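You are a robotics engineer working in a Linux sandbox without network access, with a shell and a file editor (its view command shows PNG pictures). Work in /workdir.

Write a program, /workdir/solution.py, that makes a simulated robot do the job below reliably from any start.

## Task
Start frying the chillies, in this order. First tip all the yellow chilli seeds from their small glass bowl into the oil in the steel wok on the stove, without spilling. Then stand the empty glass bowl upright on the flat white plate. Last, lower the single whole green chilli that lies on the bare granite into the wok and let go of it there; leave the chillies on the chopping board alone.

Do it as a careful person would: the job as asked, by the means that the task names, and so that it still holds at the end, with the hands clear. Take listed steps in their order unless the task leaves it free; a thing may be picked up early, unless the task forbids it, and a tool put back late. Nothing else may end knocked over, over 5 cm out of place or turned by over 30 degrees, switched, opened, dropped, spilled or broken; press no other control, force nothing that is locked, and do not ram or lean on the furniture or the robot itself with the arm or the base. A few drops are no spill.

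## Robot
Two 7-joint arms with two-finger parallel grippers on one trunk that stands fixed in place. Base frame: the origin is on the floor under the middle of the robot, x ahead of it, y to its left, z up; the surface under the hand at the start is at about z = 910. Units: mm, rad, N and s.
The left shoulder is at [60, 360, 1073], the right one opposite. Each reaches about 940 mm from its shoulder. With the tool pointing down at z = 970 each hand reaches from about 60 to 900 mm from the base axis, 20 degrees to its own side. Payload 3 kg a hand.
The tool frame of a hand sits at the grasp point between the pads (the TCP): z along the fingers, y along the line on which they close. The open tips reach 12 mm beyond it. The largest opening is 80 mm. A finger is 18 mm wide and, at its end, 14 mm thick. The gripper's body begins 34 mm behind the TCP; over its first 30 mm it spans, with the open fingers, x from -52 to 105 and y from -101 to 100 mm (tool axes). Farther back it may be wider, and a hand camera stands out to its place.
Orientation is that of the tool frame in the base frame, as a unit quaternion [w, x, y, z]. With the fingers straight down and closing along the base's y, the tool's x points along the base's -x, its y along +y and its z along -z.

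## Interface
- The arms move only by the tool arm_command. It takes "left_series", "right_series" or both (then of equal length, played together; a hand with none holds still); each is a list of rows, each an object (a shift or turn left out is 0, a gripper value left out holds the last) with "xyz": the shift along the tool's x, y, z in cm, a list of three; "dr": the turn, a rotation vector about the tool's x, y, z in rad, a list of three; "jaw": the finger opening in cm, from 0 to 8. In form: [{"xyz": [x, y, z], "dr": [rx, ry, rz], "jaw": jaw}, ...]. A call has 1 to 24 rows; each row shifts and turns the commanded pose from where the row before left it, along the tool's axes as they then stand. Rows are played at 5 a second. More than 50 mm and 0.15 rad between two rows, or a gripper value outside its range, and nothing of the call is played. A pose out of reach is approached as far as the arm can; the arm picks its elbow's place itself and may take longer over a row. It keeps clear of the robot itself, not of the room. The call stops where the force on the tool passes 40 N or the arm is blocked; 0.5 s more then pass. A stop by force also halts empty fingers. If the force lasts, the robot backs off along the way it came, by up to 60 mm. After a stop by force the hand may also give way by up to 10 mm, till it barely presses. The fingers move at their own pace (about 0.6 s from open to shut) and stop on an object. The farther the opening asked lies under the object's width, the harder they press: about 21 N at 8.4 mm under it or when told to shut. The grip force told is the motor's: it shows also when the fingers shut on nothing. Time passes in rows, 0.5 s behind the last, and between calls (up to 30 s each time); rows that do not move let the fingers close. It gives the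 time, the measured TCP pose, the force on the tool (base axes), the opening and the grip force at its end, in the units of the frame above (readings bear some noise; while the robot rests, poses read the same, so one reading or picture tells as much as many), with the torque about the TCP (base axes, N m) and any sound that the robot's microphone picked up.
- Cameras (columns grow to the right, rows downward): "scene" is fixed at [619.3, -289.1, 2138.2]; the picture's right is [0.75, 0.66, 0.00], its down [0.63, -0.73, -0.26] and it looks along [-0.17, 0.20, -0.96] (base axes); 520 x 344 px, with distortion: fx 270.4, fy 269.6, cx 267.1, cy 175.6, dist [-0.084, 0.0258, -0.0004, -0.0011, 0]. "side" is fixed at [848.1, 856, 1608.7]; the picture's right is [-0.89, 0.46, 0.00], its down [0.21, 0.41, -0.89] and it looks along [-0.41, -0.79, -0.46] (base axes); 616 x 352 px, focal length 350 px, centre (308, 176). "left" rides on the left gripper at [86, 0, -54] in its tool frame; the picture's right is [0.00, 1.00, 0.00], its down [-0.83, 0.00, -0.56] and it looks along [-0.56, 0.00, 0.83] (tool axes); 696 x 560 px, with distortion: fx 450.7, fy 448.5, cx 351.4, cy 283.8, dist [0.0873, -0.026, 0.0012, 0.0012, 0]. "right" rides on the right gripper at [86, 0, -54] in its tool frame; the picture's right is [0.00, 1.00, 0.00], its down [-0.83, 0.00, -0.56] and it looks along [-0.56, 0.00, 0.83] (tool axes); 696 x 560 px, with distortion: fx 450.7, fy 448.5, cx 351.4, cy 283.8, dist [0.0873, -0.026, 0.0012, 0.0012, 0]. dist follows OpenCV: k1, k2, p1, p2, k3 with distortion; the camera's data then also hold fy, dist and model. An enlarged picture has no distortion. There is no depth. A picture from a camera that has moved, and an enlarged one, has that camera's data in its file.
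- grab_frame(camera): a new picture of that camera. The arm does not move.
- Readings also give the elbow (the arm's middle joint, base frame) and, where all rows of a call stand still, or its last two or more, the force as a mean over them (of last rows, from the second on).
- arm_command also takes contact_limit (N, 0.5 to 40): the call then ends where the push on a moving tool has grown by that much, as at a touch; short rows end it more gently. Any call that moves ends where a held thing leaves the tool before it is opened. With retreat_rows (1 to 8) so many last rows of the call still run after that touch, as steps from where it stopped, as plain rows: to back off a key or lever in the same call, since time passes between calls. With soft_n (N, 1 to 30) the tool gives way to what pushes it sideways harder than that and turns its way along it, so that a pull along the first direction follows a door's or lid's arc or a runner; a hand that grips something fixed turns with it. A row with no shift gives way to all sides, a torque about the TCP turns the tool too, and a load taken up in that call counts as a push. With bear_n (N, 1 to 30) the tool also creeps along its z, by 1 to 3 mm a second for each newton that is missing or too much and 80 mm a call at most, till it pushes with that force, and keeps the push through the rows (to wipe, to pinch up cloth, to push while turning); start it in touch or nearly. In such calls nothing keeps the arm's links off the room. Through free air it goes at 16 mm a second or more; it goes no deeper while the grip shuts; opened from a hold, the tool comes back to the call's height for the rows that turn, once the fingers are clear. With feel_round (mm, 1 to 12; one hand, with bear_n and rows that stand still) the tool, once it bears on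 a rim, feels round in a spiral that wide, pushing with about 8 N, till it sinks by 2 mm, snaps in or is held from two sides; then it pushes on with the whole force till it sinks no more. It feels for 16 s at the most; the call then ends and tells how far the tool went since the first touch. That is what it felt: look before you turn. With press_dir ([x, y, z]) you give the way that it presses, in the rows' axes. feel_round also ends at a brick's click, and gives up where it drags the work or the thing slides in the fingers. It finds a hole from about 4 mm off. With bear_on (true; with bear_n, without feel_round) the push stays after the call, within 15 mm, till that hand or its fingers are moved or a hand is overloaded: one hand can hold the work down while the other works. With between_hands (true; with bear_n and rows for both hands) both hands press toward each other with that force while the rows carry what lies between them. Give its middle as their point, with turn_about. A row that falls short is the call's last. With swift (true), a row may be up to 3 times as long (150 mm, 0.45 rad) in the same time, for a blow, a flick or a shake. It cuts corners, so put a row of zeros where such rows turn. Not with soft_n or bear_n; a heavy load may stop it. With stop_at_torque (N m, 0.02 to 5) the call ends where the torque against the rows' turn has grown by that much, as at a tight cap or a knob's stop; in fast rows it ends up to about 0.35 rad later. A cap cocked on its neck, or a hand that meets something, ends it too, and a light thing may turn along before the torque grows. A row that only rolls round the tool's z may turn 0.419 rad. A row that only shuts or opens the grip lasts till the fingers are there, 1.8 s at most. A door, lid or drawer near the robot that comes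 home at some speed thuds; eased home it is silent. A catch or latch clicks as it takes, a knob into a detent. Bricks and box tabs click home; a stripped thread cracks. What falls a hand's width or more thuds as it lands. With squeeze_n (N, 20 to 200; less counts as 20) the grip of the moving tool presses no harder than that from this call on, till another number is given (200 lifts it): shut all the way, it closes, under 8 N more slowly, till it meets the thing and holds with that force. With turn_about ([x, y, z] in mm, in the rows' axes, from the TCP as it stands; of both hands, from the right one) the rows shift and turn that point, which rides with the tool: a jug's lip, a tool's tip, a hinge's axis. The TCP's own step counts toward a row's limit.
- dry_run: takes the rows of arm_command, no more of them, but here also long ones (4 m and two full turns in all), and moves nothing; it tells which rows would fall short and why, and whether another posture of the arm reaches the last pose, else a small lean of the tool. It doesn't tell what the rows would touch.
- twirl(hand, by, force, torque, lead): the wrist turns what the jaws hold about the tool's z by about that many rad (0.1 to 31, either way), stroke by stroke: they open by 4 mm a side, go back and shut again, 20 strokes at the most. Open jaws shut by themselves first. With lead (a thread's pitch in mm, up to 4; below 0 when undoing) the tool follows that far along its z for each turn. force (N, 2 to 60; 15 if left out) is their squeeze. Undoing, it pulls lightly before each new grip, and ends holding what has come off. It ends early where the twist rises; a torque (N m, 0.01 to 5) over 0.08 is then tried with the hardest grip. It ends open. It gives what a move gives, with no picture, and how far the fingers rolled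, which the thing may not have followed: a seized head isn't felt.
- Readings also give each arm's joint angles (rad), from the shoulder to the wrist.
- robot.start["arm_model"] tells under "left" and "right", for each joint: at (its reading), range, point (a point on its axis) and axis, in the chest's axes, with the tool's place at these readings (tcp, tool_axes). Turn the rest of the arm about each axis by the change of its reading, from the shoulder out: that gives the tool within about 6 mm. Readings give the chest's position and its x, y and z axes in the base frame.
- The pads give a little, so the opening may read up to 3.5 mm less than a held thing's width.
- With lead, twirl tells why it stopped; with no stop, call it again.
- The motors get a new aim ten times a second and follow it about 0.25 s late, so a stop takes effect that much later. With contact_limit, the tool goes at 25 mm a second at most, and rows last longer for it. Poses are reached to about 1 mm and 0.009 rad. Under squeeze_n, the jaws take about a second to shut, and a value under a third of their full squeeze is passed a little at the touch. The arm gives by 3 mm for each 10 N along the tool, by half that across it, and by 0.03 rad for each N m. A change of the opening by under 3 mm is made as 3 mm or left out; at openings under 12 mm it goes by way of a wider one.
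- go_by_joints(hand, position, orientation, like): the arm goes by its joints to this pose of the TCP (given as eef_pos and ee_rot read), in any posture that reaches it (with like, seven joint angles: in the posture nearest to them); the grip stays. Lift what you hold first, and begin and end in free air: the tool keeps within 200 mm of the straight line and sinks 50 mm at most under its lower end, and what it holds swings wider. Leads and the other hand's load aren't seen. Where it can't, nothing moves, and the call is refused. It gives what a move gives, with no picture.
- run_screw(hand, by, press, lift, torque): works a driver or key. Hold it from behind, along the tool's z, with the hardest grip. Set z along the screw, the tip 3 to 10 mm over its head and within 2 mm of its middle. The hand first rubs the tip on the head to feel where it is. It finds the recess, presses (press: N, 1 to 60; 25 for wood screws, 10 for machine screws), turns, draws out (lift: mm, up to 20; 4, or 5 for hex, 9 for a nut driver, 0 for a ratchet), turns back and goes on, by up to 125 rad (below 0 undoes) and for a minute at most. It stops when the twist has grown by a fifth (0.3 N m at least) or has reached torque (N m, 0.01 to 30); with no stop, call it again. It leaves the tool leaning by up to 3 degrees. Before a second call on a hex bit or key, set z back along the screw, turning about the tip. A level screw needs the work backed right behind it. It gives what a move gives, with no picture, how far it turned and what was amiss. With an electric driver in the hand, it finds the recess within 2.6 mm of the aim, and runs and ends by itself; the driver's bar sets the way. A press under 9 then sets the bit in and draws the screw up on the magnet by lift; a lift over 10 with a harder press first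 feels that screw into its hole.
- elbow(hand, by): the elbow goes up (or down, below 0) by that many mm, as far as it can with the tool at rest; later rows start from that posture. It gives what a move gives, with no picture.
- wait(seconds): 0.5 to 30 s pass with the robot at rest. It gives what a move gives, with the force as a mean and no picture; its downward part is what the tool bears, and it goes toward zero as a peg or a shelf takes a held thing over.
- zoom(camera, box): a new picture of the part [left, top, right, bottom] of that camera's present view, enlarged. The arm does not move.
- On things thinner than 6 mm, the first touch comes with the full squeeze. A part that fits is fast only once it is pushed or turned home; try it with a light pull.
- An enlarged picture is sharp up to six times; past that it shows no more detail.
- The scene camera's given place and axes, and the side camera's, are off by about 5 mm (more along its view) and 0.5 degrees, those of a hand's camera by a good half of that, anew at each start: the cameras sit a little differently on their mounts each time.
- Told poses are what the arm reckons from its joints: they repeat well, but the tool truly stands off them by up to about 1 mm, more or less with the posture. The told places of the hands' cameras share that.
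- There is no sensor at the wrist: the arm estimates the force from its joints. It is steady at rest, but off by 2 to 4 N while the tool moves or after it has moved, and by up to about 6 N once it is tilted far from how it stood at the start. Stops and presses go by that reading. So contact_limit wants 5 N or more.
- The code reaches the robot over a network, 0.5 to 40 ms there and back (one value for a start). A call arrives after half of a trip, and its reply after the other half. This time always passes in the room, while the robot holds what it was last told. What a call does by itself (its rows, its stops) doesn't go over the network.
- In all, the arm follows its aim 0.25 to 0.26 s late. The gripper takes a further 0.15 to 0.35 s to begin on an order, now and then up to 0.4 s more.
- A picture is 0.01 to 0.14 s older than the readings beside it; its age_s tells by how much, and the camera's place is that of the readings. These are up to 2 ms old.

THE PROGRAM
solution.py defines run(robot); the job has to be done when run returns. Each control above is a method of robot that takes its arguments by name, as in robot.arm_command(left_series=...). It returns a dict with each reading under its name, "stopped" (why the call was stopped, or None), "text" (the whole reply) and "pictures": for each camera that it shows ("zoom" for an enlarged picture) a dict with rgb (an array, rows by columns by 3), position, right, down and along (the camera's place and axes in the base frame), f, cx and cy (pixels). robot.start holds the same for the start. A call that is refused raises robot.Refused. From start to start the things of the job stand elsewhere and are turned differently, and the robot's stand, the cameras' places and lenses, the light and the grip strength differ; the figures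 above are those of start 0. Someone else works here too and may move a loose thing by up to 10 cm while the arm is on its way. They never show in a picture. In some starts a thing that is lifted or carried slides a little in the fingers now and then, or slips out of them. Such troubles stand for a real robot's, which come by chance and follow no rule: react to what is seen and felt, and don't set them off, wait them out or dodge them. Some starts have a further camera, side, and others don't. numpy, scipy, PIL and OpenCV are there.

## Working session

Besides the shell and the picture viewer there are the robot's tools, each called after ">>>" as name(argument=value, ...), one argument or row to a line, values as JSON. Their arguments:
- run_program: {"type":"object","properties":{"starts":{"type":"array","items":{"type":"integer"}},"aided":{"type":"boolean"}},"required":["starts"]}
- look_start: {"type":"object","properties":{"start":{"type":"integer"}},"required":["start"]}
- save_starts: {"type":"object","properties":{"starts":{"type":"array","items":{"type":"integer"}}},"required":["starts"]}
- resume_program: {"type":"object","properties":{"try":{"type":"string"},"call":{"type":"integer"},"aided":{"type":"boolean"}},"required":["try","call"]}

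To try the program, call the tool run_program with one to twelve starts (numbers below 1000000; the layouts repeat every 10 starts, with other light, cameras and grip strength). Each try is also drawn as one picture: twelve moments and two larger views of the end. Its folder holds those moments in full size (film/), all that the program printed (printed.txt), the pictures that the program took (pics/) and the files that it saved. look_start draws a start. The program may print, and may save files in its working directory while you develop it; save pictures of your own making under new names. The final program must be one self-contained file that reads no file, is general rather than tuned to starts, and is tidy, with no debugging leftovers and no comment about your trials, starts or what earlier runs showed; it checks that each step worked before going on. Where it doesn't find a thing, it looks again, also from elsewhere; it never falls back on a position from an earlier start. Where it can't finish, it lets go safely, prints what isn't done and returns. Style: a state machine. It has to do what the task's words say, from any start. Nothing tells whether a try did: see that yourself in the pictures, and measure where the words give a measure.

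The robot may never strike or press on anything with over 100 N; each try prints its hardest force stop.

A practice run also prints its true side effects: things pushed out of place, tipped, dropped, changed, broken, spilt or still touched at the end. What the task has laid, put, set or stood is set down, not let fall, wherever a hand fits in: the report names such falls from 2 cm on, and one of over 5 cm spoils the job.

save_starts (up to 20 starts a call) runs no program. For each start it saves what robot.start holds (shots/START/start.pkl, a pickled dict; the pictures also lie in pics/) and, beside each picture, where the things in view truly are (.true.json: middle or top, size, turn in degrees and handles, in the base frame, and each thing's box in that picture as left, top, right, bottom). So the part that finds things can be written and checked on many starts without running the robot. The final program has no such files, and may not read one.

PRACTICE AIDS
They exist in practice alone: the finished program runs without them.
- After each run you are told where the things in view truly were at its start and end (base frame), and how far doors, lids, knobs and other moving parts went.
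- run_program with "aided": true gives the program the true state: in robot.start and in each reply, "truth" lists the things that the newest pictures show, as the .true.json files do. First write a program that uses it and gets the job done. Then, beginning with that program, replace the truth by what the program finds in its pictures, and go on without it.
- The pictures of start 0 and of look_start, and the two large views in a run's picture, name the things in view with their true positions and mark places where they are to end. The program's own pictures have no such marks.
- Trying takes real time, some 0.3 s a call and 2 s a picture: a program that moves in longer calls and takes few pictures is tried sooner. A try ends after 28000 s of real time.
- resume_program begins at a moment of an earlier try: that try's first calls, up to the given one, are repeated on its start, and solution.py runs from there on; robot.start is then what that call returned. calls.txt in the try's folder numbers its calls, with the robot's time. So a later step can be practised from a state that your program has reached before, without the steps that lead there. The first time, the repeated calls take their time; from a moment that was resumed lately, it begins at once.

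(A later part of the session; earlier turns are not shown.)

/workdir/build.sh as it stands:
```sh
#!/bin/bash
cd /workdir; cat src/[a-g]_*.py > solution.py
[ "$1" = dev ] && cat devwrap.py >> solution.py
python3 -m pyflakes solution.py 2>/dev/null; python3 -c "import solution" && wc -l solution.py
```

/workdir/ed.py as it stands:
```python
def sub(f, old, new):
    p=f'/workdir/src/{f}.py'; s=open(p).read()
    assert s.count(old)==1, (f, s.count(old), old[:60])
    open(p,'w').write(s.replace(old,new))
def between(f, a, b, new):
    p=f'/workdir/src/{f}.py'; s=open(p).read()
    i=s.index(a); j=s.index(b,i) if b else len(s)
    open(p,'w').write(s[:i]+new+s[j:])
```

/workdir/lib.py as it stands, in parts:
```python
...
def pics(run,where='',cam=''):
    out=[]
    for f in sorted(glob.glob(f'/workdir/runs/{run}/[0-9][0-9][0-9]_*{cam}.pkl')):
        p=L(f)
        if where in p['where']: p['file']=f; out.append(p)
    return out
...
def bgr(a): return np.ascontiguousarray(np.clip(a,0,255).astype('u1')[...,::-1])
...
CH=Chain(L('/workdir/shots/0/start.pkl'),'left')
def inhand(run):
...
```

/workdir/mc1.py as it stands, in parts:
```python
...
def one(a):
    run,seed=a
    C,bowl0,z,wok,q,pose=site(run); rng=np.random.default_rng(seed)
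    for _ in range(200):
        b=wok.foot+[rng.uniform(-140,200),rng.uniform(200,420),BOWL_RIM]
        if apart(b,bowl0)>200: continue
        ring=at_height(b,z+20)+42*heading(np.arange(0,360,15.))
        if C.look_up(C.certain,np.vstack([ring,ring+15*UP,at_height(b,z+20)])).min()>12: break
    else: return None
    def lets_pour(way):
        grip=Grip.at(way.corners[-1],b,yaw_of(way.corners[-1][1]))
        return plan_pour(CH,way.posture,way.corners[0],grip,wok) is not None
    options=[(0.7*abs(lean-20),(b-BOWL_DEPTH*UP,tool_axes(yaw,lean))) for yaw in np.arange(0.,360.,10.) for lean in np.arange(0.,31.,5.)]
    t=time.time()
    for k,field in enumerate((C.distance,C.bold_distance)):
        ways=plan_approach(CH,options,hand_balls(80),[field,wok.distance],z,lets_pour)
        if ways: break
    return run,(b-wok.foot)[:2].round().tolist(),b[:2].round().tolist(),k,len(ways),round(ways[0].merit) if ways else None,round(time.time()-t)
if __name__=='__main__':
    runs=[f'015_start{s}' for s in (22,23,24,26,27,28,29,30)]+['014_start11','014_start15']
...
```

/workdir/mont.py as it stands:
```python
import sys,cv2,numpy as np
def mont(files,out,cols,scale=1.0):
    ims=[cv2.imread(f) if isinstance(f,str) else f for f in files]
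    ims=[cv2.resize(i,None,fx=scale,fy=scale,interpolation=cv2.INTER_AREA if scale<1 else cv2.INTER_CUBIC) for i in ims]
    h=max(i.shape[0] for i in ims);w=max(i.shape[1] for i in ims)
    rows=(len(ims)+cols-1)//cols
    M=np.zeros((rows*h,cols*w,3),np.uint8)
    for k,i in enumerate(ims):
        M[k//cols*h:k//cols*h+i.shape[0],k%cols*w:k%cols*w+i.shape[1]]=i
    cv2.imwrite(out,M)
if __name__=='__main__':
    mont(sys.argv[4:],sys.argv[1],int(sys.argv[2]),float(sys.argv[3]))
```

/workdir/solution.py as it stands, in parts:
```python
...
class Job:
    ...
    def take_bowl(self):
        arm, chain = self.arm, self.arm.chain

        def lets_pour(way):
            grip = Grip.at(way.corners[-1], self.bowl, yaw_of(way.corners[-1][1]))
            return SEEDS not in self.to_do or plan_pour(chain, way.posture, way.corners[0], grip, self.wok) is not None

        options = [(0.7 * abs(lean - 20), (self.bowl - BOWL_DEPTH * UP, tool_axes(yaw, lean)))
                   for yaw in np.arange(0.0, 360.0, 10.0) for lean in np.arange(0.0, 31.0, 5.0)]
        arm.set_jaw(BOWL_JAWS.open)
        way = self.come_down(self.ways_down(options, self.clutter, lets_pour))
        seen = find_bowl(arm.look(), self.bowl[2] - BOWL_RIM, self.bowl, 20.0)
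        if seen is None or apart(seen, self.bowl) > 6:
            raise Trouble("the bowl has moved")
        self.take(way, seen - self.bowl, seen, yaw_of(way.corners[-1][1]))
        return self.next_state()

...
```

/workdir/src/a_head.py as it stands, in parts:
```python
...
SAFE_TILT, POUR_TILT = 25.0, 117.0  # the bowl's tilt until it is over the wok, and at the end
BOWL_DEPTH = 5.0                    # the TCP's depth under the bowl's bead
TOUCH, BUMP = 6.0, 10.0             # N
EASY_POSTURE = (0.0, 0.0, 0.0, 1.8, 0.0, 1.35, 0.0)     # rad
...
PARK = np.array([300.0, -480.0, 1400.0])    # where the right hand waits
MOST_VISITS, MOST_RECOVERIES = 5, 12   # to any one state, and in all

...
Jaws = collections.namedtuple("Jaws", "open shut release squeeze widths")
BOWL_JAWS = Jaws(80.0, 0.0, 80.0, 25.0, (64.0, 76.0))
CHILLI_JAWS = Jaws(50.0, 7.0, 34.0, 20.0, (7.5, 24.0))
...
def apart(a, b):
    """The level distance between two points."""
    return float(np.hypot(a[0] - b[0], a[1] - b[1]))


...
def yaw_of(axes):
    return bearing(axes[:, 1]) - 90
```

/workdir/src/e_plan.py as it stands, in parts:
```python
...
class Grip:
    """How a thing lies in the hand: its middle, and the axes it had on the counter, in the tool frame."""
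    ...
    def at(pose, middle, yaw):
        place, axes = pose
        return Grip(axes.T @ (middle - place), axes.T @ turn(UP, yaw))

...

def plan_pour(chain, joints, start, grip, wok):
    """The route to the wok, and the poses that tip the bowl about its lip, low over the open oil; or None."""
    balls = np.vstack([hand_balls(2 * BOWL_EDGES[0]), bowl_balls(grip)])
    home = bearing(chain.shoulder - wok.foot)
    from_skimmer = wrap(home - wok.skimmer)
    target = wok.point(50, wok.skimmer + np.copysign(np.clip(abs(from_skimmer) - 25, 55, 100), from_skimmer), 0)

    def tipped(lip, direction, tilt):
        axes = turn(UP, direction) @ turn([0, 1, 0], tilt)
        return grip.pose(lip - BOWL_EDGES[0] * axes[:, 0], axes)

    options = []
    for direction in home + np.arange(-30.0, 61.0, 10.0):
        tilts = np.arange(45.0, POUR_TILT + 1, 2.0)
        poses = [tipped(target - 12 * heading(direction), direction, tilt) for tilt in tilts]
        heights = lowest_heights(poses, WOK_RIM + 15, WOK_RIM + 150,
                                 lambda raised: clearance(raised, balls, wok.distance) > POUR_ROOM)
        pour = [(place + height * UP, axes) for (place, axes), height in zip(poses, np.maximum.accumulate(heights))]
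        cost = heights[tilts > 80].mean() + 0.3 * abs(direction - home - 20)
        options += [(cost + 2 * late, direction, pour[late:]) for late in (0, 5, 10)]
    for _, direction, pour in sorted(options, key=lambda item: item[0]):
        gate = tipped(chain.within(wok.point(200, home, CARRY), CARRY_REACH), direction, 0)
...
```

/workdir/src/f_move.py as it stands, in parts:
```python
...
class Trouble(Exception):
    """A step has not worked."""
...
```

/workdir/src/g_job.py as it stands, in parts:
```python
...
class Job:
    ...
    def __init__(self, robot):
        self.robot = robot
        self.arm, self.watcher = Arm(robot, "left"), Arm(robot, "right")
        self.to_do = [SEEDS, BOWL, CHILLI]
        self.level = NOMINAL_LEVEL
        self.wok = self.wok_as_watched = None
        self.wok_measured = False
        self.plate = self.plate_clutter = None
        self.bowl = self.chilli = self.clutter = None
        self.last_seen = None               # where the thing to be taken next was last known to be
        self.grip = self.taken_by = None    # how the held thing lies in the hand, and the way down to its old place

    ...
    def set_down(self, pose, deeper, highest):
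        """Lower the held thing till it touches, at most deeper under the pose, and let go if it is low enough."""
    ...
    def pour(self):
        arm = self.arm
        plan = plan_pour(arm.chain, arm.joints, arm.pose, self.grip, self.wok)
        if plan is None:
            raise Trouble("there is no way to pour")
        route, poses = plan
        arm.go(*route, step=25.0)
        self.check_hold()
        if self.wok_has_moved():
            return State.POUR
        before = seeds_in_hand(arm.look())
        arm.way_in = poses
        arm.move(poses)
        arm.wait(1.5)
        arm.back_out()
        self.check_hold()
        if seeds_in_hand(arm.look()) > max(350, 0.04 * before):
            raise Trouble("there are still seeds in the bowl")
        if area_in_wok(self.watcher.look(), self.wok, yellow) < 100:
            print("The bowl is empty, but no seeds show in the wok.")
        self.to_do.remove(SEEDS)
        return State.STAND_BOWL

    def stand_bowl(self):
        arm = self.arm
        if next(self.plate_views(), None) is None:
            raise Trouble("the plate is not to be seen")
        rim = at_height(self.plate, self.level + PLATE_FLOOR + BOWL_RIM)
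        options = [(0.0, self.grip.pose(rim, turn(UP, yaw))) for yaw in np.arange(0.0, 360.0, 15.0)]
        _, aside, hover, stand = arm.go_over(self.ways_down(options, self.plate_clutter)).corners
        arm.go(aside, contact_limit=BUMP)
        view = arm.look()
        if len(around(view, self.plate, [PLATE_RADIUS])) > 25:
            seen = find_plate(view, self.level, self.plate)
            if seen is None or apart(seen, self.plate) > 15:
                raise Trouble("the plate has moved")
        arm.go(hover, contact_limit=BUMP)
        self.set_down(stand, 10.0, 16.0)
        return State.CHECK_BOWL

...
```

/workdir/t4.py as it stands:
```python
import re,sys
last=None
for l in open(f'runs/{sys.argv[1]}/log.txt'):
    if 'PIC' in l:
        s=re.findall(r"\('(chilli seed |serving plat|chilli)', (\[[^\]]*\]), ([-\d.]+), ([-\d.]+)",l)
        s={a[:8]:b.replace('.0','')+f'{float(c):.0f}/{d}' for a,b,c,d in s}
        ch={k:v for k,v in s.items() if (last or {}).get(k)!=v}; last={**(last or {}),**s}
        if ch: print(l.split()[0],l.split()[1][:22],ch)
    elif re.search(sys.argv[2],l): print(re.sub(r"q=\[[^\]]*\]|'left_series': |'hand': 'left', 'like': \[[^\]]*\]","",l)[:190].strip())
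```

View /workdir/v/a.png

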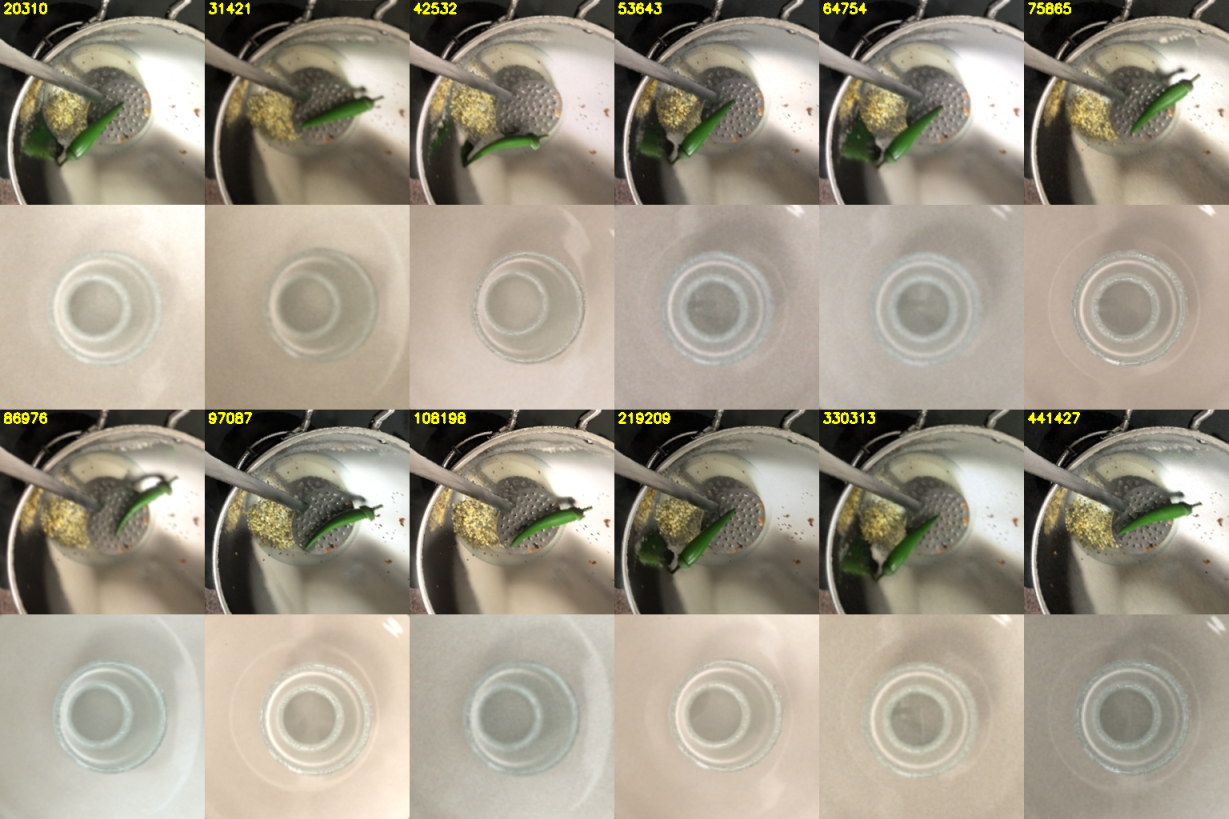

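View /workdir/runs/020_start330313/film.png

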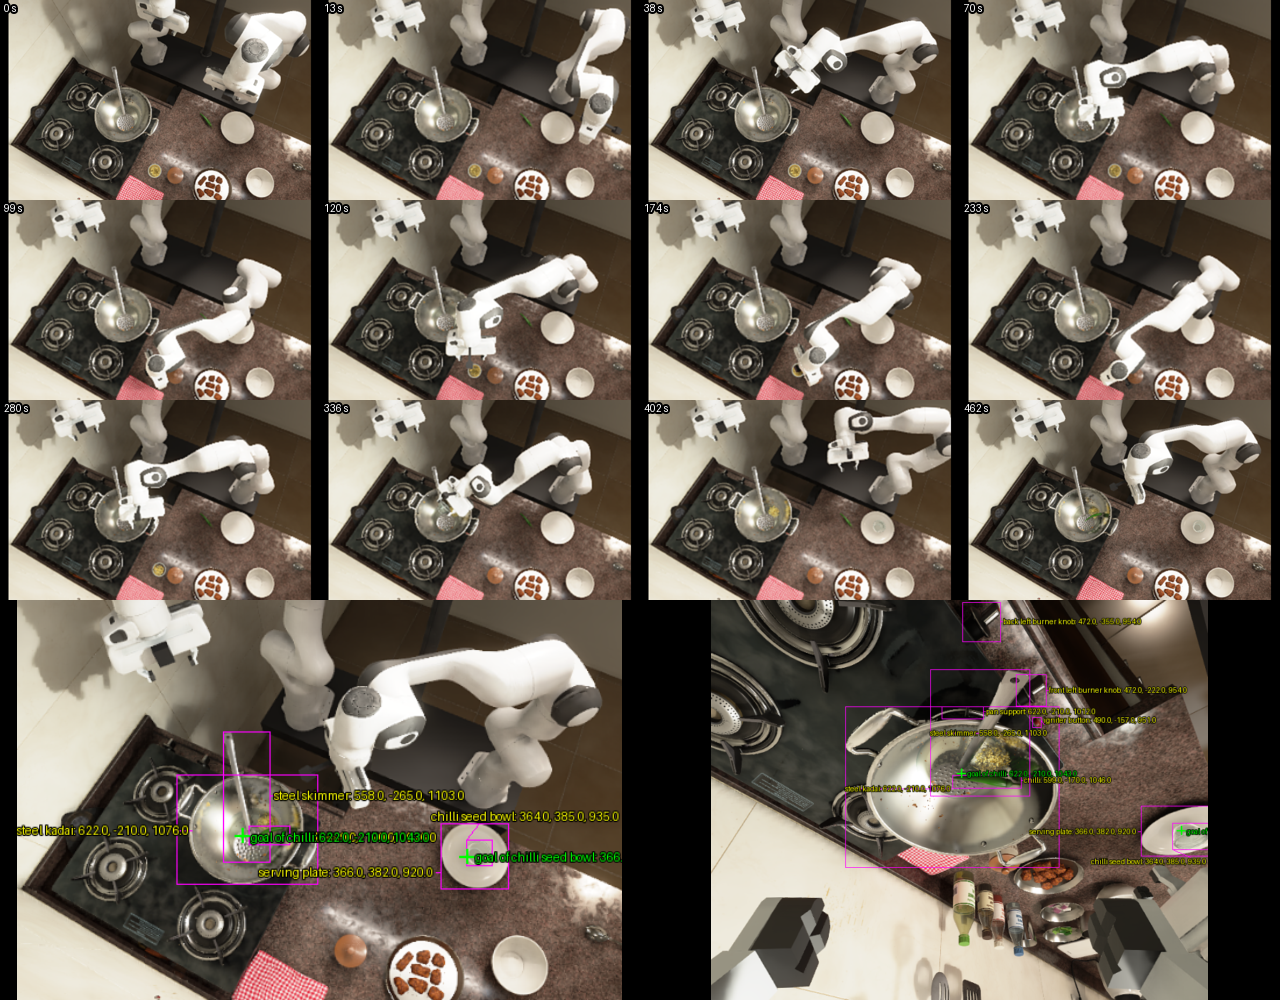

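```bash
cd /workdir && ./build.sh dev && cat >> solution.py <<'E'


BOWL_DEPTH = 12.0
BOWL_JAWS = BOWL_JAWS._replace(squeeze=45.0, widths=(58.0, 76.0))
E
python3 -c "import solution"
```

```text
1433 solution.py
```

>>> run_program(
  starts=[330313],
  aided=true,
)

```text
start 330313: the program ran to its end; ended at 243 s after 103 calls; force stops 0; side effects: none; picture: runs/021_start330313/film.png
truly, at the start (base frame, mm): chilli seed bowl middle [801.0, 54.0, 929.0], turned -63.0 degrees; steel kadai middle [622.0, -210.0, 1076.0], turned -89.0 degrees; serving plate middle [366.0, 382.0, 920.0], turned -2.0 degrees; chilli middle [402.0, 198.0, 920.0], turned 63.0 degrees
truly, at the end (base frame, mm): chilli seed bowl middle [363.0, 384.0, 935.0], turned 156.0 degrees; steel kadai middle [622.0, -210.0, 1076.0], turned -89.0 degrees; serving plate middle [366.0, 382.0, 920.0], turned -2.0 degrees; chilli middle [599.0, -175.0, 1046.0], turned 136.0 degrees; steel skimmer middle [558.0, -265.0, 1103.0], turned -142.0 degrees; igniter button middle [490.0, -157.0, 951.0], slid to -0.0 (shut 0.0, open 6.0); large burner head middle [622.0, -210.0, 1008.0], turned -15.0 degrees; front left burner knob middle [472.0, -222.0, 954.0], turned to 0.0 degrees (shut 0.0, open 170.0); pan support middle [622.0, -210.0, 1012.0], turned -43.0 degrees; back left burner knob middle [472.0, -355.0, 954.0], turned to 0.0 degrees (shut 0.0, open 170.0)
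truly, parts that move: front left burner knob turns from 0 (shut) to 170 (open) degrees: 0 at the start, 0 to 0 on the way, 0 at the end; igniter button slides from 0 (shut) to 6 (open) mm: -0 at the start, -0 to -0 on the way, -0 at the end; back left burner knob turns from 0 (shut) to 170 (open) degrees: 0 at the start, 0 to 0 on the way, 0 at the end; back right burner knob turns from 0 (shut) to 170 (open) degrees: 0 at the start, 0 to 0 on the way, 0 at the end; top drawer unit drawer slides from 0 (shut) to 475 (open) mm: 0 at the start, 0 to 0 on the way, 0 at the end; second drawer unit drawer slides from 0 (shut) to 475 (open) mm: 0 at the start, 0 to 0 on the way, 0 at the end
All done.
```

```bash
cd /workdir && python3 t4.py 021_start330313 'take_bowl/take|pour/|set_down' | cut -c1-150 | head -24; python3 -c "
from lib import *
for x in inhand('021_start330313'): print(x)"
```

```text
2 find_wok/look {'chilli s': '[801, 54, 929]-63/0', 'serving ': '[366, 382, 920]-2/0', 'chilli': '[402, 198, 920]63/0'}
42 t=80.4 take_bowl/take/go/move {3, 'contact_limit': 6.0} p=[800.3, 56.4, 934.3] F=[-0.1, 0.9, -0.2] w=80.0/0.0
43 t=82.0 take_bowl/take/set_jaw {1, 'squeeze_n': 45.0} p=[799.8, 56.0, 934.0] F=[0.1, 0.7, -0.3] w=68.0/35.4
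44 t=86.9 take_bowl/take/back_out/move {22} p=[645.7, 156.2, 1154.7] F=[0.8, 0.5, -2.7] w=68.0/35.1
45 t=89.0 take_bowl/take/back_out/move {8} p=[570.2, 182.2, 1241.3] F=[-0.1, 0.1, -1.4] w=68.0/34.7
46 t=94.0 pour/go/move {22} p=[518.6, 66.1, 1233.7] F=[-0.4, -0.5, -1.8] w=68.0/34.8
47 t=98.5 pour/go/move {20} p=[472.0, -39.5, 1227.9] F=[-2.1, -1.3, -2.5] w=67.8/34.9
48 pour/wok_has_moved/loo {'chilli s': '[470, -39, 1223]131/0'}
50 t=103.5 pour/move {22} p=[613.9, -210.3, 1151.8] F=[-1.6, 1.9, -2.2] w=67.8/34.2
51 t=108.6 pour/move {22} p=[593.0, -200.3, 1170.6] F=[-0.4, 5.1, -2.2] w=67.6/34.4
52 t=111.1 pour/move {10} p=[580.6, -193.7, 1213.8] F=[-1.5, 5.0, -0.1] w=67.6/34.4
53 t=113.1 pour/wait {'seconds': 1.5} p=[580.3, -193.4, 1213.8] F=[-1.9, 5.1, 0.1] w=67.6/34.4
54 t=118.0 pour/back_out/move {22} p=[606.5, -204.9, 1160.9] F=[-1.4, 4.2, -1.7] w=67.6/33.8
55 t=122.9 pour/back_out/move {22} p=[555.6, -122.7, 1196.4] F=[-0.2, 0.8, -1.4] w=67.6/33.7
56 t=125.2 pour/back_out/move {9} p=[472.4, -39.2, 1228.5] F=[-1.9, -1.2, -2.0] w=67.6/33.6
57 pour/look {'chilli s': '[470, -39, 1224]131/0'}
60 stand_bowl/plate_views {'chilli s': '[408, 375, 1311]-31/25'}
64 stand_bowl/look {'chilli s': '[361, 384, 1060]156/0'}
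66 t=149.0 stand_bowl/set_down {7, 'contact_limit': 6.0} p=[365.4, 384.4, 939.9] F=[-0.3, -1.5, -0.8] w=67.5/33.2  STOP stopped in row 7 (left hand): 
67 t=149.9 stand_bowl/set_down/set_jaw {1} p=[365.4, 384.4, 939.8] F=[-0.6, -1.5, -1.4] w=80.0/0.0
68 t=154.9 stand_bowl/set_down/back_out/move {22} p=[364.2, 385.9, 1239.9] F=[-0.4, -1.2, -1.8] w=80.0/0.1
70 check_bowl/plate_views {'chilli s': '[363, 384, 935]156/0'}
97 lower_chilli/wok_has_m {'chilli': '[445, -21, 1233]136/16'}
99 t=236.4 lower_chilli/set_down {12, 'contact_limit': 6.0} p=[595.5, -172.6, 1058.0] F=[0.6, -0.3, 0.5] w=12.8/19.4
('pour/lo', [-1, 0, 5], 0, 67.8)
('pour/lo', [-1, 1, 5], 0, 67.6)
('stand_b', [-1, 0, 5], 25, 67.6)
('stand_b', [-2, 0, 5], 0, 67.5)
```

>>> run_program(
  starts=[21,6],
  aided=true,
)

```text
start 21: the program ran to its end; ended at 250 s after 104 calls; force stops 0; side effects: none; picture: runs/022_start21/film.png
truly, at the start (base frame, mm): chilli seed bowl middle [742.0, 58.0, 929.0], turned 90.0 degrees; steel kadai middle [622.0, -210.0, 1076.0], turned -89.0 degrees; serving plate middle [475.0, 362.0, 920.0], turned -158.0 degrees; chilli middle [409.0, 152.0, 920.0], turned 103.0 degrees
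truly, at the end (base frame, mm): chilli seed bowl middle [476.0, 360.0, 935.0], turned 146.0 degrees; steel kadai middle [622.0, -210.0, 1076.0], turned -89.0 degrees; serving plate middle [475.0, 362.0, 920.0], turned -158.0 degrees; chilli middle [662.0, -201.0, 1040.0], turned -23.0 degrees; steel skimmer middle [557.0, -266.0, 1103.0], turned -142.0 degrees; igniter button middle [490.0, -157.0, 951.0], slid to -0.0 (shut 0.0, open 6.0); pan support middle [622.0, -210.0, 1012.0], turned -43.0 degrees; front left burner knob middle [472.0, -222.0, 954.0], turned to 0.0 degrees (shut 0.0, open 170.0); back left burner knob middle [472.0, -355.0, 954.0], turned to 0.0 degrees (shut 0.0, open 170.0)
truly, parts that move: front left burner knob turns from 0 (shut) to 170 (open) degrees: 0 at the start, 0 to 0 on the way, 0 at the end; igniter button slides from 0 (shut) to 6 (open) mm: -0 at the start, -0 to -0 on the way, -0 at the end; back left burner knob turns from 0 (shut) to 170 (open) degrees: 0 at the start, 0 to 0 on the way, 0 at the end; back right burner knob turns from 0 (shut) to 170 (open) degrees: 0 at the start, 0 to 0 on the way, 0 at the end; top drawer unit drawer slides from 0 (shut) to 475 (open) mm: 0 at the start, 0 to 0 on the way, 0 at the end; second drawer unit drawer slides from 0 (shut) to 475 (open) mm: 0 at the start, 0 to 0 on the way, 0 at the end
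All done.

start 6: the program ran to its end; ended at 249 s after 103 calls; force stops 0; side effects: none; picture: runs/022_start6/film.png
truly, at the start (base frame, mm): chilli seed bowl middle [678.0, 77.0, 929.0], turned 14.0 degrees; steel kadai middle [622.0, -160.0, 1076.0], turned -89.0 degrees; serving plate middle [472.0, 420.0, 920.0], turned -180.0 degrees; chilli middle [396.0, 164.0, 920.0], turned 172.0 degrees
truly, at the end (base frame, mm): chilli seed bowl middle [464.0, 420.0, 935.0], turned -77.0 degrees; steel kadai middle [622.0, -160.0, 1076.0], turned -89.0 degrees; serving plate middle [472.0, 420.0, 920.0], turned -180.0 degrees; chilli middle [666.0, -181.0, 1045.0], turned -50.0 degrees; steel skimmer middle [557.0, -215.0, 1103.0], turned -142.0 degrees; igniter button middle [490.0, -107.0, 951.0], slid to -0.0 (shut 0.0, open 6.0); pan support middle [622.0, -160.0, 1012.0], turned -43.0 degrees; front left burner knob middle [472.0, -172.0, 954.0], turned to 0.0 degrees (shut 0.0, open 170.0); back left burner knob middle [472.0, -305.0, 954.0], turned to 0.0 degrees (shut 0.0, open 170.0)
truly, parts that move: front left burner knob turns from 0 (shut) to 170 (open) degrees: 0 at the start, 0 to 0 on the way, 0 at the end; igniter button slides from 0 (shut) to 6 (open) mm: -0 at the start, -0 to -0 on the way, -0 at the end; back left burner knob turns from 0 (shut) to 170 (open) degrees: 0 at the start, 0 to 0 on the way, 0 at the end; back right burner knob turns from 0 (shut) to 170 (open) degrees: 0 at the start, 0 to 0 on the way, 0 at the end; top drawer unit drawer slides from 0 (shut) to 475 (open) mm: 0 at the start, 0 to 0 on the way, 0 at the end; second drawer unit drawer slides from 0 (shut) to 475 (open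) mm: 0 at the start, 0 to 0 on the way, 0 at the end
All done.
```

```bash
cd /workdir && for r in 022_start21 022_start6; do grep -E "take_bowl/take|pour/|stand_bowl/set_down" runs/$r/log.txt | grep -oE "w=[0-9./]+" | tr '\n' ' '; echo; python3 -c "
from lib import *
print(list(inhand('$r')))"; done; ./build.sh dev && cat >> solution.py <<'E'


BOWL_DEPTH = 12.0
BOWL_JAWS = BOWL_JAWS._replace(squeeze=25.0, widths=(58.0, 76.0))
E
```

```text
w=80.0/0.0 w=68.9/39.9 w=68.9/40.1 w=68.9/39.9 w=68.9/39.8 w=68.8/39.6 w=68.8/38.8 w=68.9/40.6 w=68.8/39.3 w=68.7/39.2 w=68.7/38.8 w=68.7/38.8 w=68.6/39.2 w=68.6/38.2 w=68.4/37.9 w=80.0/0.1 w=80.0/0.0 
[('pour/lo', [3, 0, 4], 0, 68.8), ('pour/lo', [2, 0, 5], 0, 68.6), ('stand_b', [3, 0, 5], 19, 68.6), ('stand_b', [2, 0, 4], 0, 68.5)]
w=80.1/0.1 w=67.7/26.2 w=69.4/25.7 w=69.4/27.0 w=69.4/26.2 w=69.4/26.0 w=69.4/27.0 w=69.4/27.2 w=69.4/26.3 w=69.4/26.6 w=69.4/26.4 w=69.4/25.9 w=69.4/26.5 w=69.2/26.5 w=80.1/0.0 w=80.1/0.2 
[('pour/lo', [0, -1, 10], 15, 69.4), ('pour/lo', [0, 0, 9], 15, 69.4), ('stand_b', [0, 1, 9], 9, 69.4), ('stand_b', [-1, 0, 9], 16, 69.2)]
1433 solution.py
```

>>> run_program(
  starts=[330313,21],
  aided=true,
)

```text
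start 330313: the program ran to its end; ended at 246 s after 103 calls; force stops 0; side effects: none; picture: runs/023_start330313/film.png
truly, at the start (base frame, mm): chilli seed bowl middle [801.0, 54.0, 929.0], turned -63.0 degrees; steel kadai middle [622.0, -210.0, 1076.0], turned -89.0 degrees; serving plate middle [366.0, 382.0, 920.0], turned -2.0 degrees; chilli middle [402.0, 198.0, 920.0], turned 63.0 degrees
truly, at the end (base frame, mm): chilli seed bowl middle [363.0, 385.0, 935.0], turned 156.0 degrees; steel kadai middle [622.0, -210.0, 1076.0], turned -89.0 degrees; serving plate middle [366.0, 382.0, 920.0], turned -2.0 degrees; chilli middle [597.0, -171.0, 1047.0], turned 138.0 degrees; steel skimmer middle [558.0, -265.0, 1103.0], turned -142.0 degrees; igniter button middle [490.0, -157.0, 951.0], slid to -0.0 (shut 0.0, open 6.0); large burner head middle [622.0, -210.0, 1008.0], turned -15.0 degrees; front left burner knob middle [472.0, -222.0, 954.0], turned to 0.0 degrees (shut 0.0, open 170.0); pan support middle [622.0, -210.0, 1012.0], turned -43.0 degrees; back left burner knob middle [472.0, -355.0, 954.0], turned to 0.0 degrees (shut 0.0, open 170.0)
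truly, parts that move: front left burner knob turns from 0 (shut) to 170 (open) degrees: 0 at the start, 0 to 0 on the way, 0 at the end; igniter button slides from 0 (shut) to 6 (open) mm: -0 at the start, -0 to -0 on the way, -0 at the end; back left burner knob turns from 0 (shut) to 170 (open) degrees: 0 at the start, 0 to 0 on the way, 0 at the end; back right burner knob turns from 0 (shut) to 170 (open) degrees: 0 at the start, 0 to 0 on the way, 0 at the end; top drawer unit drawer slides from 0 (shut) to 475 (open) mm: 0 at the start, 0 to 0 on the way, 0 at the end; second drawer unit drawer slides from 0 (shut) to 475 (open) mm: 0 at the start, 0 to 0 on the way, 0 at the end
All done.

start 21: the program ran to its end; ended at 246 s after 104 calls; force stops 0; side effects: none; picture: runs/023_start21/film.png
truly, at the start (base frame, mm): chilli seed bowl middle [742.0, 58.0, 929.0], turned 90.0 degrees; steel kadai middle [622.0, -210.0, 1076.0], turned -89.0 degrees; serving plate middle [475.0, 362.0, 920.0], turned -158.0 degrees; chilli middle [409.0, 152.0, 920.0], turned 103.0 degrees
truly, at the end (base frame, mm): chilli seed bowl middle [476.0, 361.0, 935.0], turned 146.0 degrees; steel kadai middle [622.0, -210.0, 1076.0], turned -89.0 degrees; serving plate middle [475.0, 362.0, 920.0], turned -158.0 degrees; chilli middle [665.0, -201.0, 1042.0], turned -24.0 degrees; steel skimmer middle [557.0, -265.0, 1103.0], turned -142.0 degrees; igniter button middle [490.0, -157.0, 951.0], slid to -0.0 (shut 0.0, open 6.0); pan support middle [622.0, -210.0, 1012.0], turned -43.0 degrees; front left burner knob middle [472.0, -222.0, 954.0], turned to 0.0 degrees (shut 0.0, open 170.0); back left burner knob middle [472.0, -355.0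, 954.0], turned to 0.0 degrees (shut 0.0, open 170.0)
truly, parts that move: front left burner knob turns from 0 (shut) to 170 (open) degrees: 0 at the start, 0 to 0 on the way, 0 at the end; igniter button slides from 0 (shut) to 6 (open) mm: -0 at the start, -0 to -0 on the way, -0 at the end; back left burner knob turns from 0 (shut) to 170 (open) degrees: 0 at the start, 0 to 0 on the way, 0 at the end; back right burner knob turns from 0 (shut) to 170 (open) degrees: 0 at the start, 0 to 0 on the way, 0 at the end; top drawer unit drawer slides from 0 (shut) to 475 (open) mm: 0 at the start, 0 to 0 on the way, 0 at the end; second drawer unit drawer slides from 0 (shut) to 475 (open) mm: 0 at the start, 0 to 0 on the way, 0 at the end
All done.
```

```bash
cd /workdir && for r in 023_start21 023_start330313; do grep -E "take_bowl/take|pour/|stand_bowl/set_down" runs/$r/log.txt | grep -oE "w=[0-9./]+" | tr '\n' ' '; echo; python3 -c "
from lib import *
print(list(inhand('$r')))"; done; python3 t4.py 022_start6 'take_bowl/take|stand_bowl/set_down' | cut -c1-170 | head -16; python3 - <<'E'
from lib import *
ims=[]
for r in('022_start21','022_start6','023_start21','023_start330313'):
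    P=pics(r,'pour/look','left'); ims+=[bgr(P[0]['rgb'][230:,130:570])]
for r in('022_start21','022_start6','023_start21','023_start330313'):
    P=pics(r,'pour/look','left'); ims+=[bgr(P[1]['rgb'][230:,130:570])]
mont(ims,'v/a.png',4,0.72)
E
```

```text
w=80.0/0.1 w=69.1/22.5 w=69.1/22.0 w=69.1/23.0 w=69.1/22.5 w=69.1/22.7 w=69.1/22.1 w=69.2/22.7 w=69.0/21.8 w=69.0/21.8 w=69.0/22.3 w=68.9/21.8 w=68.9/21.4 w=68.9/21.6 w=68.4/23.4 w=80.0/0.1 w=80.0/0.0 
[('pour/lo', [0, 0, 6], 0, 69.1), ('pour/lo', [1, -1, 5], 0, 68.9), ('stand_b', [1, 0, 5], 20, 68.9), ('stand_b', [1, 0, 5], 0, 68.9)]
w=80.0/0.1 w=68.1/22.5 w=68.0/22.4 w=68.0/22.6 w=68.0/22.9 w=68.0/22.7 w=68.0/22.4 w=68.0/22.4 w=68.0/22.2 w=67.8/22.4 w=67.8/21.7 w=67.8/21.6 w=67.8/21.2 w=67.6/21.9 w=79.6/0.0 w=79.6/0.1 
[('pour/lo', [-1, 0, 5], 0, 68.0), ('pour/lo', [-1, 1, 5], 0, 67.8), ('stand_b', [-1, 0, 5], 24, 67.8), ('stand_b', [-1, 0, 5], 0, 67.6)]
2 find_wok/look {'chilli s': '[678, 77, 929]14/0', 'serving ': '[472, 420, 920]-180/0', 'chilli': '[396, 164, 920]172/0'}
42 t=87.0 take_bowl/take/go/move {3, 'contact_limit': 6.0} p=[677.8, 76.7, 933.2] F=[0.1, 0.0, 1.5] w=80.1/0.1
43 t=88.6 take_bowl/take/set_jaw {1, 'squeeze_n': 45.0} p=[677.7, 76.1, 933.1] F=[0.0, 0.5, 0.5] w=67.7/26.2
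44 t=93.5 take_bowl/take/back_out/move {22} p=[618.2, 148.7, 1174.4] F=[0.6, 0.1, -1.1] w=69.4/25.7
45 t=95.4 take_bowl/take/back_out/move {6} p=[564.1, 168.3, 1239.2] F=[-0.5, -0.6, -1.2] w=69.4/27.0
48 pour/wok_has_moved/loo {'chilli s': '[487, -19, 1218]-100/15'}
57 pour/look {'chilli s': '[488, -18, 1218]-100/15'}
60 stand_bowl/plate_views {'chilli s': '[435, 404, 1319]102/9'}
64 stand_bowl/look {'chilli s': '[471, 420, 1056]-77/16'}
66 t=152.0 stand_bowl/set_down {7, 'contact_limit': 6.0} p=[474.4, 419.4, 948.5] F=[0.3, 0.0, 1.2] w=69.2/26.5  STOP stopped in row 6 (left hand): the force on the tool c
67 t=152.9 stand_bowl/set_down/set_jaw {1} p=[474.4, 419.4, 948.5] F=[0.3, -0.2, 0.9] w=80.1/0.0
68 t=157.6 stand_bowl/set_down/back_out/move {21} p=[474.2, 420.5, 1238.5] F=[0.0, 0.1, 0.5] w=80.1/0.2
70 check_bowl/plate_views {'chilli s': '[464, 420, 935]-77/0'}
97 lower_chilli/wok_has_m {'chilli': '[454, -1, 1232]-45/15'}
103 check_chilli/look {'chilli': '[666, -181, 1045]-50/159'}
```

View /workdir/v/a.png

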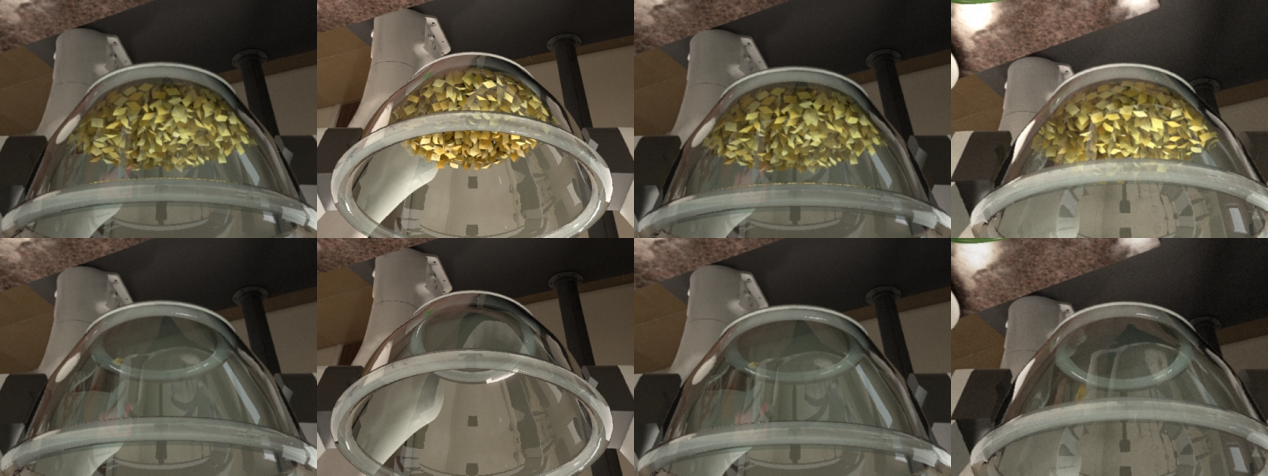

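```bash
cd /workdir && cat > e4.py <<'E'
from ed import *
sub('a_head','''BOWL_DEPTH = 5.0                    # the TCP's depth under the bowl's bead
''','''BOWL_DEPTH = 12.0                   # the TCP's depth under the bowl's bead, so that the pads lie under it
''')
sub('a_head','25.0, (64.0, 76.0))','25.0, (62.0, 76.0))')
sub('a_head','MOST_VISITS, MOST_RECOVERIES = 5, 12   #','MOST_VISITS, MOST_RECOVERIES = 6, 15    #')
sub('e_plan','def plan_pour(chain, joints, start, grip, wok):','def plan_pour(chain, joints, start, grip, wok, last_tilt=POUR_TILT):')
sub('e_plan','tilts = np.arange(45.0, POUR_TILT + 1, 2.0)','tilts = np.arange(45.0, last_tilt + 1, 2.0)')
sub('g_job','''        self.bowl = self.chilli = self.clutter = None
''','''        self.bowl = self.chilli = self.clutter = None
        self.last_tilts = [POUR_TILT]       # how far to tip the bowl, by preference
''')
sub('g_job','''        plan = plan_pour(arm.chain, arm.joints, arm.pose, self.grip, self.wok)
        if plan is None:
''','''        plans = (plan_pour(arm.chain, arm.joints, arm.pose, self.grip, self.wok, tilt) for tilt in self.last_tilts)
        plan = next(filter(None, plans), None)
        if plan is None:
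''')
sub('g_job','''            raise Trouble("there are still seeds in the bowl")
''','''            self.last_tilts = [POUR_TILT + 20, POUR_TILT + 10, POUR_TILT]
            raise Trouble("there are still seeds in the bowl")
''')
sub('g_job','self.set_down(stand, 10.0, 16.0)','self.set_down(stand, 10.0, 22.0)')
E
python3 e4.py && ./build.sh && python3 - <<'E'
s=open('/workdir/mc1.py').read()
s=s.replace("if apart(b,bowl0)>200: continue","if apart(b,bowl0)>200 or apart(b,wok.foot+[153,375,0])<100: continue")
s=s.replace("round(time.time()-t)\n","round(time.time()-t),ways and [plan_pour(CH,ways[0].posture,ways[0].corners[0],Grip.at(ways[0].corners[-1],b,yaw_of(ways[0].corners[-1][1])),wok,x) is not None for x in(127,137)],ways and round(np.degrees(np.arccos(-ways[0].corners[-1][1][2,2])))\n")
s+="    print('more tilt',np.mean([r[7] for r in R if r[4]],0),'leans',collections.Counter(r[8] for r in R if r[4]))\n"
open('/workdir/mc1.py','w').write(s)
E
python3 mc1.py 2 12
```

```text
1400 solution.py
120 bold 3 fail 0 tmax 4
('015_start23', [194.0, 209.0], [816.0, -1.0], 1, 2, -7, 0, [True, True], 30)
('015_start28', [148.0, 248.0], [820.0, 88.0], 1, 3, 3, 1, [True, True], 20)
('014_start11', [191.0, 226.0], [813.0, 16.0], 1, 3, -1, 0, [True, True], 20)
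more tilt [1. 1.] leans Counter({20: 92, 25: 10, 30: 10, 15: 4, 10: 3, 5: 1})
```

```bash
cd /workdir && ./build.sh dev && python3 - <<'E'
s=open('/workdir/solution.py').read()
s=s.replace("for lean in np.arange(0.0, 31.0, 5.0)]","for lean in (30.0,)]")
s+='''

_real, _calls = seeds_in_hand, []
def seeds_in_hand(view):
    _calls.append(_real(view))
    print("yellow", _calls[-1])
    return 9999 if len(_calls) == 2 else _calls[-1]
'''
open('/workdir/solution.py','w').write(s)
E
```

```text
1436 solution.py
```

>>> run_program(
  starts=[6,12],
  aided=true,
)

```text
start 6: the program ran to its end; ended at 271 s after 115 calls; force stops 0; side effects: none; picture: runs/024_start6/film.png
truly, at the start (base frame, mm): chilli seed bowl middle [678.0, 77.0, 929.0], turned 14.0 degrees; steel kadai middle [622.0, -160.0, 1076.0], turned -89.0 degrees; serving plate middle [472.0, 420.0, 920.0], turned -180.0 degrees; chilli middle [396.0, 164.0, 920.0], turned 172.0 degrees
truly, at the end (base frame, mm): chilli seed bowl middle [474.0, 421.0, 935.0], turned -76.0 degrees; steel kadai middle [622.0, -160.0, 1076.0], turned -89.0 degrees; serving plate middle [472.0, 420.0, 920.0], turned -180.0 degrees; chilli middle [676.0, -164.0, 1042.0], turned -52.0 degrees; steel skimmer middle [557.0, -215.0, 1103.0], turned -142.0 degrees; igniter button middle [490.0, -107.0, 951.0], slid to -0.0 (shut 0.0, open 6.0); pan support middle [622.0, -160.0, 1012.0], turned -43.0 degrees; front left burner knob middle [472.0, -172.0, 954.0], turned to 0.0 degrees (shut 0.0, open 170.0); back left burner knob middle [472.0, -305.0, 954.0], turned to 0.0 degrees (shut 0.0, open 170.0)
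truly, parts that move: front left burner knob turns from 0 (shut) to 170 (open) degrees: 0 at the start, 0 to 0 on the way, 0 at the end; igniter button slides from 0 (shut) to 6 (open) mm: -0 at the start, -0 to -0 on the way, -0 at the end; back left burner knob turns from 0 (shut) to 170 (open) degrees: 0 at the start, 0 to 0 on the way, 0 at the end; back right burner knob turns from 0 (shut) to 170 (open) degrees: 0 at the start, 0 to 0 on the way, 0 at the end; top drawer unit drawer slides from 0 (shut) to 475 (open) mm: 0 at the start, 0 to 0 on the way, 0 at the end; second drawer unit drawer slides from 0 (shut) to 475 (open) mm: 0 at the start, 0 to 0 on the way, 0 at the end
yellow 8621
yellow 0
POUR: there are still seeds in the bowl
yellow 0
yellow 0
All done.

start 12: the program ran to its end; ended at 385 s after 125 calls; force stops 0; side effects: none; picture: runs/024_start12/film.png
truly, at the start (base frame, mm): chilli seed bowl middle [678.0, 162.0, 929.0], turned 43.0 degrees; steel kadai middle [672.0, -210.0, 1076.0], turned -89.0 degrees; serving plate middle [449.0, 485.0, 920.0], turned -22.0 degrees; chilli middle [365.0, 266.0, 920.0], turned -72.0 degrees; steel skimmer middle [608.0, -265.0, 1103.0], turned -142.0 degrees; igniter button middle [540.0, -157.0, 951.0], slid to -0.0 (shut 0.0, open 6.0); pan support middle [672.0, -210.0, 1012.0], turned -43.0 degrees; front left burner knob middle [522.0, -222.0, 954.0], turned to 0.0 degrees (shut 0.0, open 170.0)
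truly, at the end (base frame, mm): chilli seed bowl middle [678.0, 162.0, 929.0], turned 43.0 degrees; steel kadai middle [672.0, -210.0, 1076.0], turned -89.0 degrees; serving plate middle [449.0, 485.0, 920.0], turned -22.0 degrees; chilli middle [365.0, 266.0, 920.0], turned -72.0 degrees; steel skimmer middle [608.0, -265.0, 1103.0], turned -142.0 degrees; igniter button middle [540.0, -157.0, 951.0], slid to -0.0 (shut 0.0, open 6.0); pan support middle [672.0, -210.0, 1012.0], turned -43.0 degrees; front left burner knob middle [522.0, -222.0, 954.0], turned to 0.0 degrees (shut 0.0, open 170.0); salt pot lid middle [825.0, 165.0, 984.0], turned -90.0 degrees; salt pot middle [825.0, 165.0, 941.0], turned -82.0 degrees
truly, parts that move: igniter button slides from 0 (shut) to 6 (open) mm: -0 at the start, -0 to -0 on the way, -0 at the end; front left burner knob turns from 0 (shut) to 170 (open) degrees: 0 at the start, 0 to 0 on the way, 0 at the end
TAKE_BOWL: there is no clear way down
TAKE_BOWL: there is no clear way down
TAKE_BOWL: there is no clear way down
TAKE_BOWL: there is no clear way down
TAKE_BOWL: there is no clear way down
TAKE_BOWL: there is no clear way down
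Not done: tip the seeds into the wok; stand the bowl on the plate; lower the chilli into the wok.
```

```bash
cd /workdir && python3 t4.py 024_start6 'take_bowl/take/(go|set)|stand_bowl/set_down ' | cut -c1-150 | grep -v PIC | head -12; python3 -c "
from lib import *
print(list(inhand('024_start6')))"; ./build.sh && awk 'length>120{print FNR": "length}' solution.py; grep -c -E "truth|pickle|_Spy" solution.py; cp solution.py v/solution_v3.py; md5sum solution.py
```

```text
2 find_wok/look {'chilli s': '[678, 77, 929]14/0', 'serving ': '[472, 420, 920]-180/0', 'chilli': '[396, 164, 920]172/0'}
42 t=80.0 take_bowl/take/go/move {3, 'contact_limit': 6.0} p=[677.7, 75.7, 933.1] F=[-0.9, 0.8, -0.5] w=80.1/0.1
43 t=81.6 take_bowl/take/set_jaw {1, 'squeeze_n': 25.0} p=[677.8, 76.0, 933.1] F=[-1.0, 0.7, -0.5] w=68.0/26.5
48 pour/wok_has_moved/loo {'chilli s': '[490, -21, 1223]-98/0'}
49 pour/look {'chilli s': '[491, -21, 1223]-98/0'}
57 pour/look {'chilli s': '[491, -20, 1224]-99/0'}
60 pour/wok_has_moved/loo {'chilli s': '[491, -21, 1223]-98/0'}
69 pour/look {'chilli s': '[490, -22, 1225]-98/1'}
72 stand_bowl/plate_views {'chilli s': '[432, 403, 1325]101/34'}
76 stand_bowl/look {'chilli s': '[475, 421, 1060]-76/0'}
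78 t=177.4 stand_bowl/set_down {7, 'contact_limit': 6.0} p=[473.8, 420.4, 938.9] F=[-0.2, 0.5, 0.4] w=67.7/26.6  STOP stopped in row 7 (left hand): th
82 check_bowl/plate_views {'chilli s': '[474, 421, 935]-76/0'}
[('pour/lo', [3, -1, 3], 0, 68.0), ('pour/lo', [2, -1, 3], 0, 67.8), ('pour/lo', [2, 0, 3], 0, 67.8), ('pour/lo', [2, -1, 2], 1, 67.8), ('stand_b', [2, 0, 3], 34, 67.8), ('stand_b', [2, -1, 3], 0, 67.8)]
1400 solution.py
0
29ab5c3036388063acda49572fffb7dc  solution.py
```

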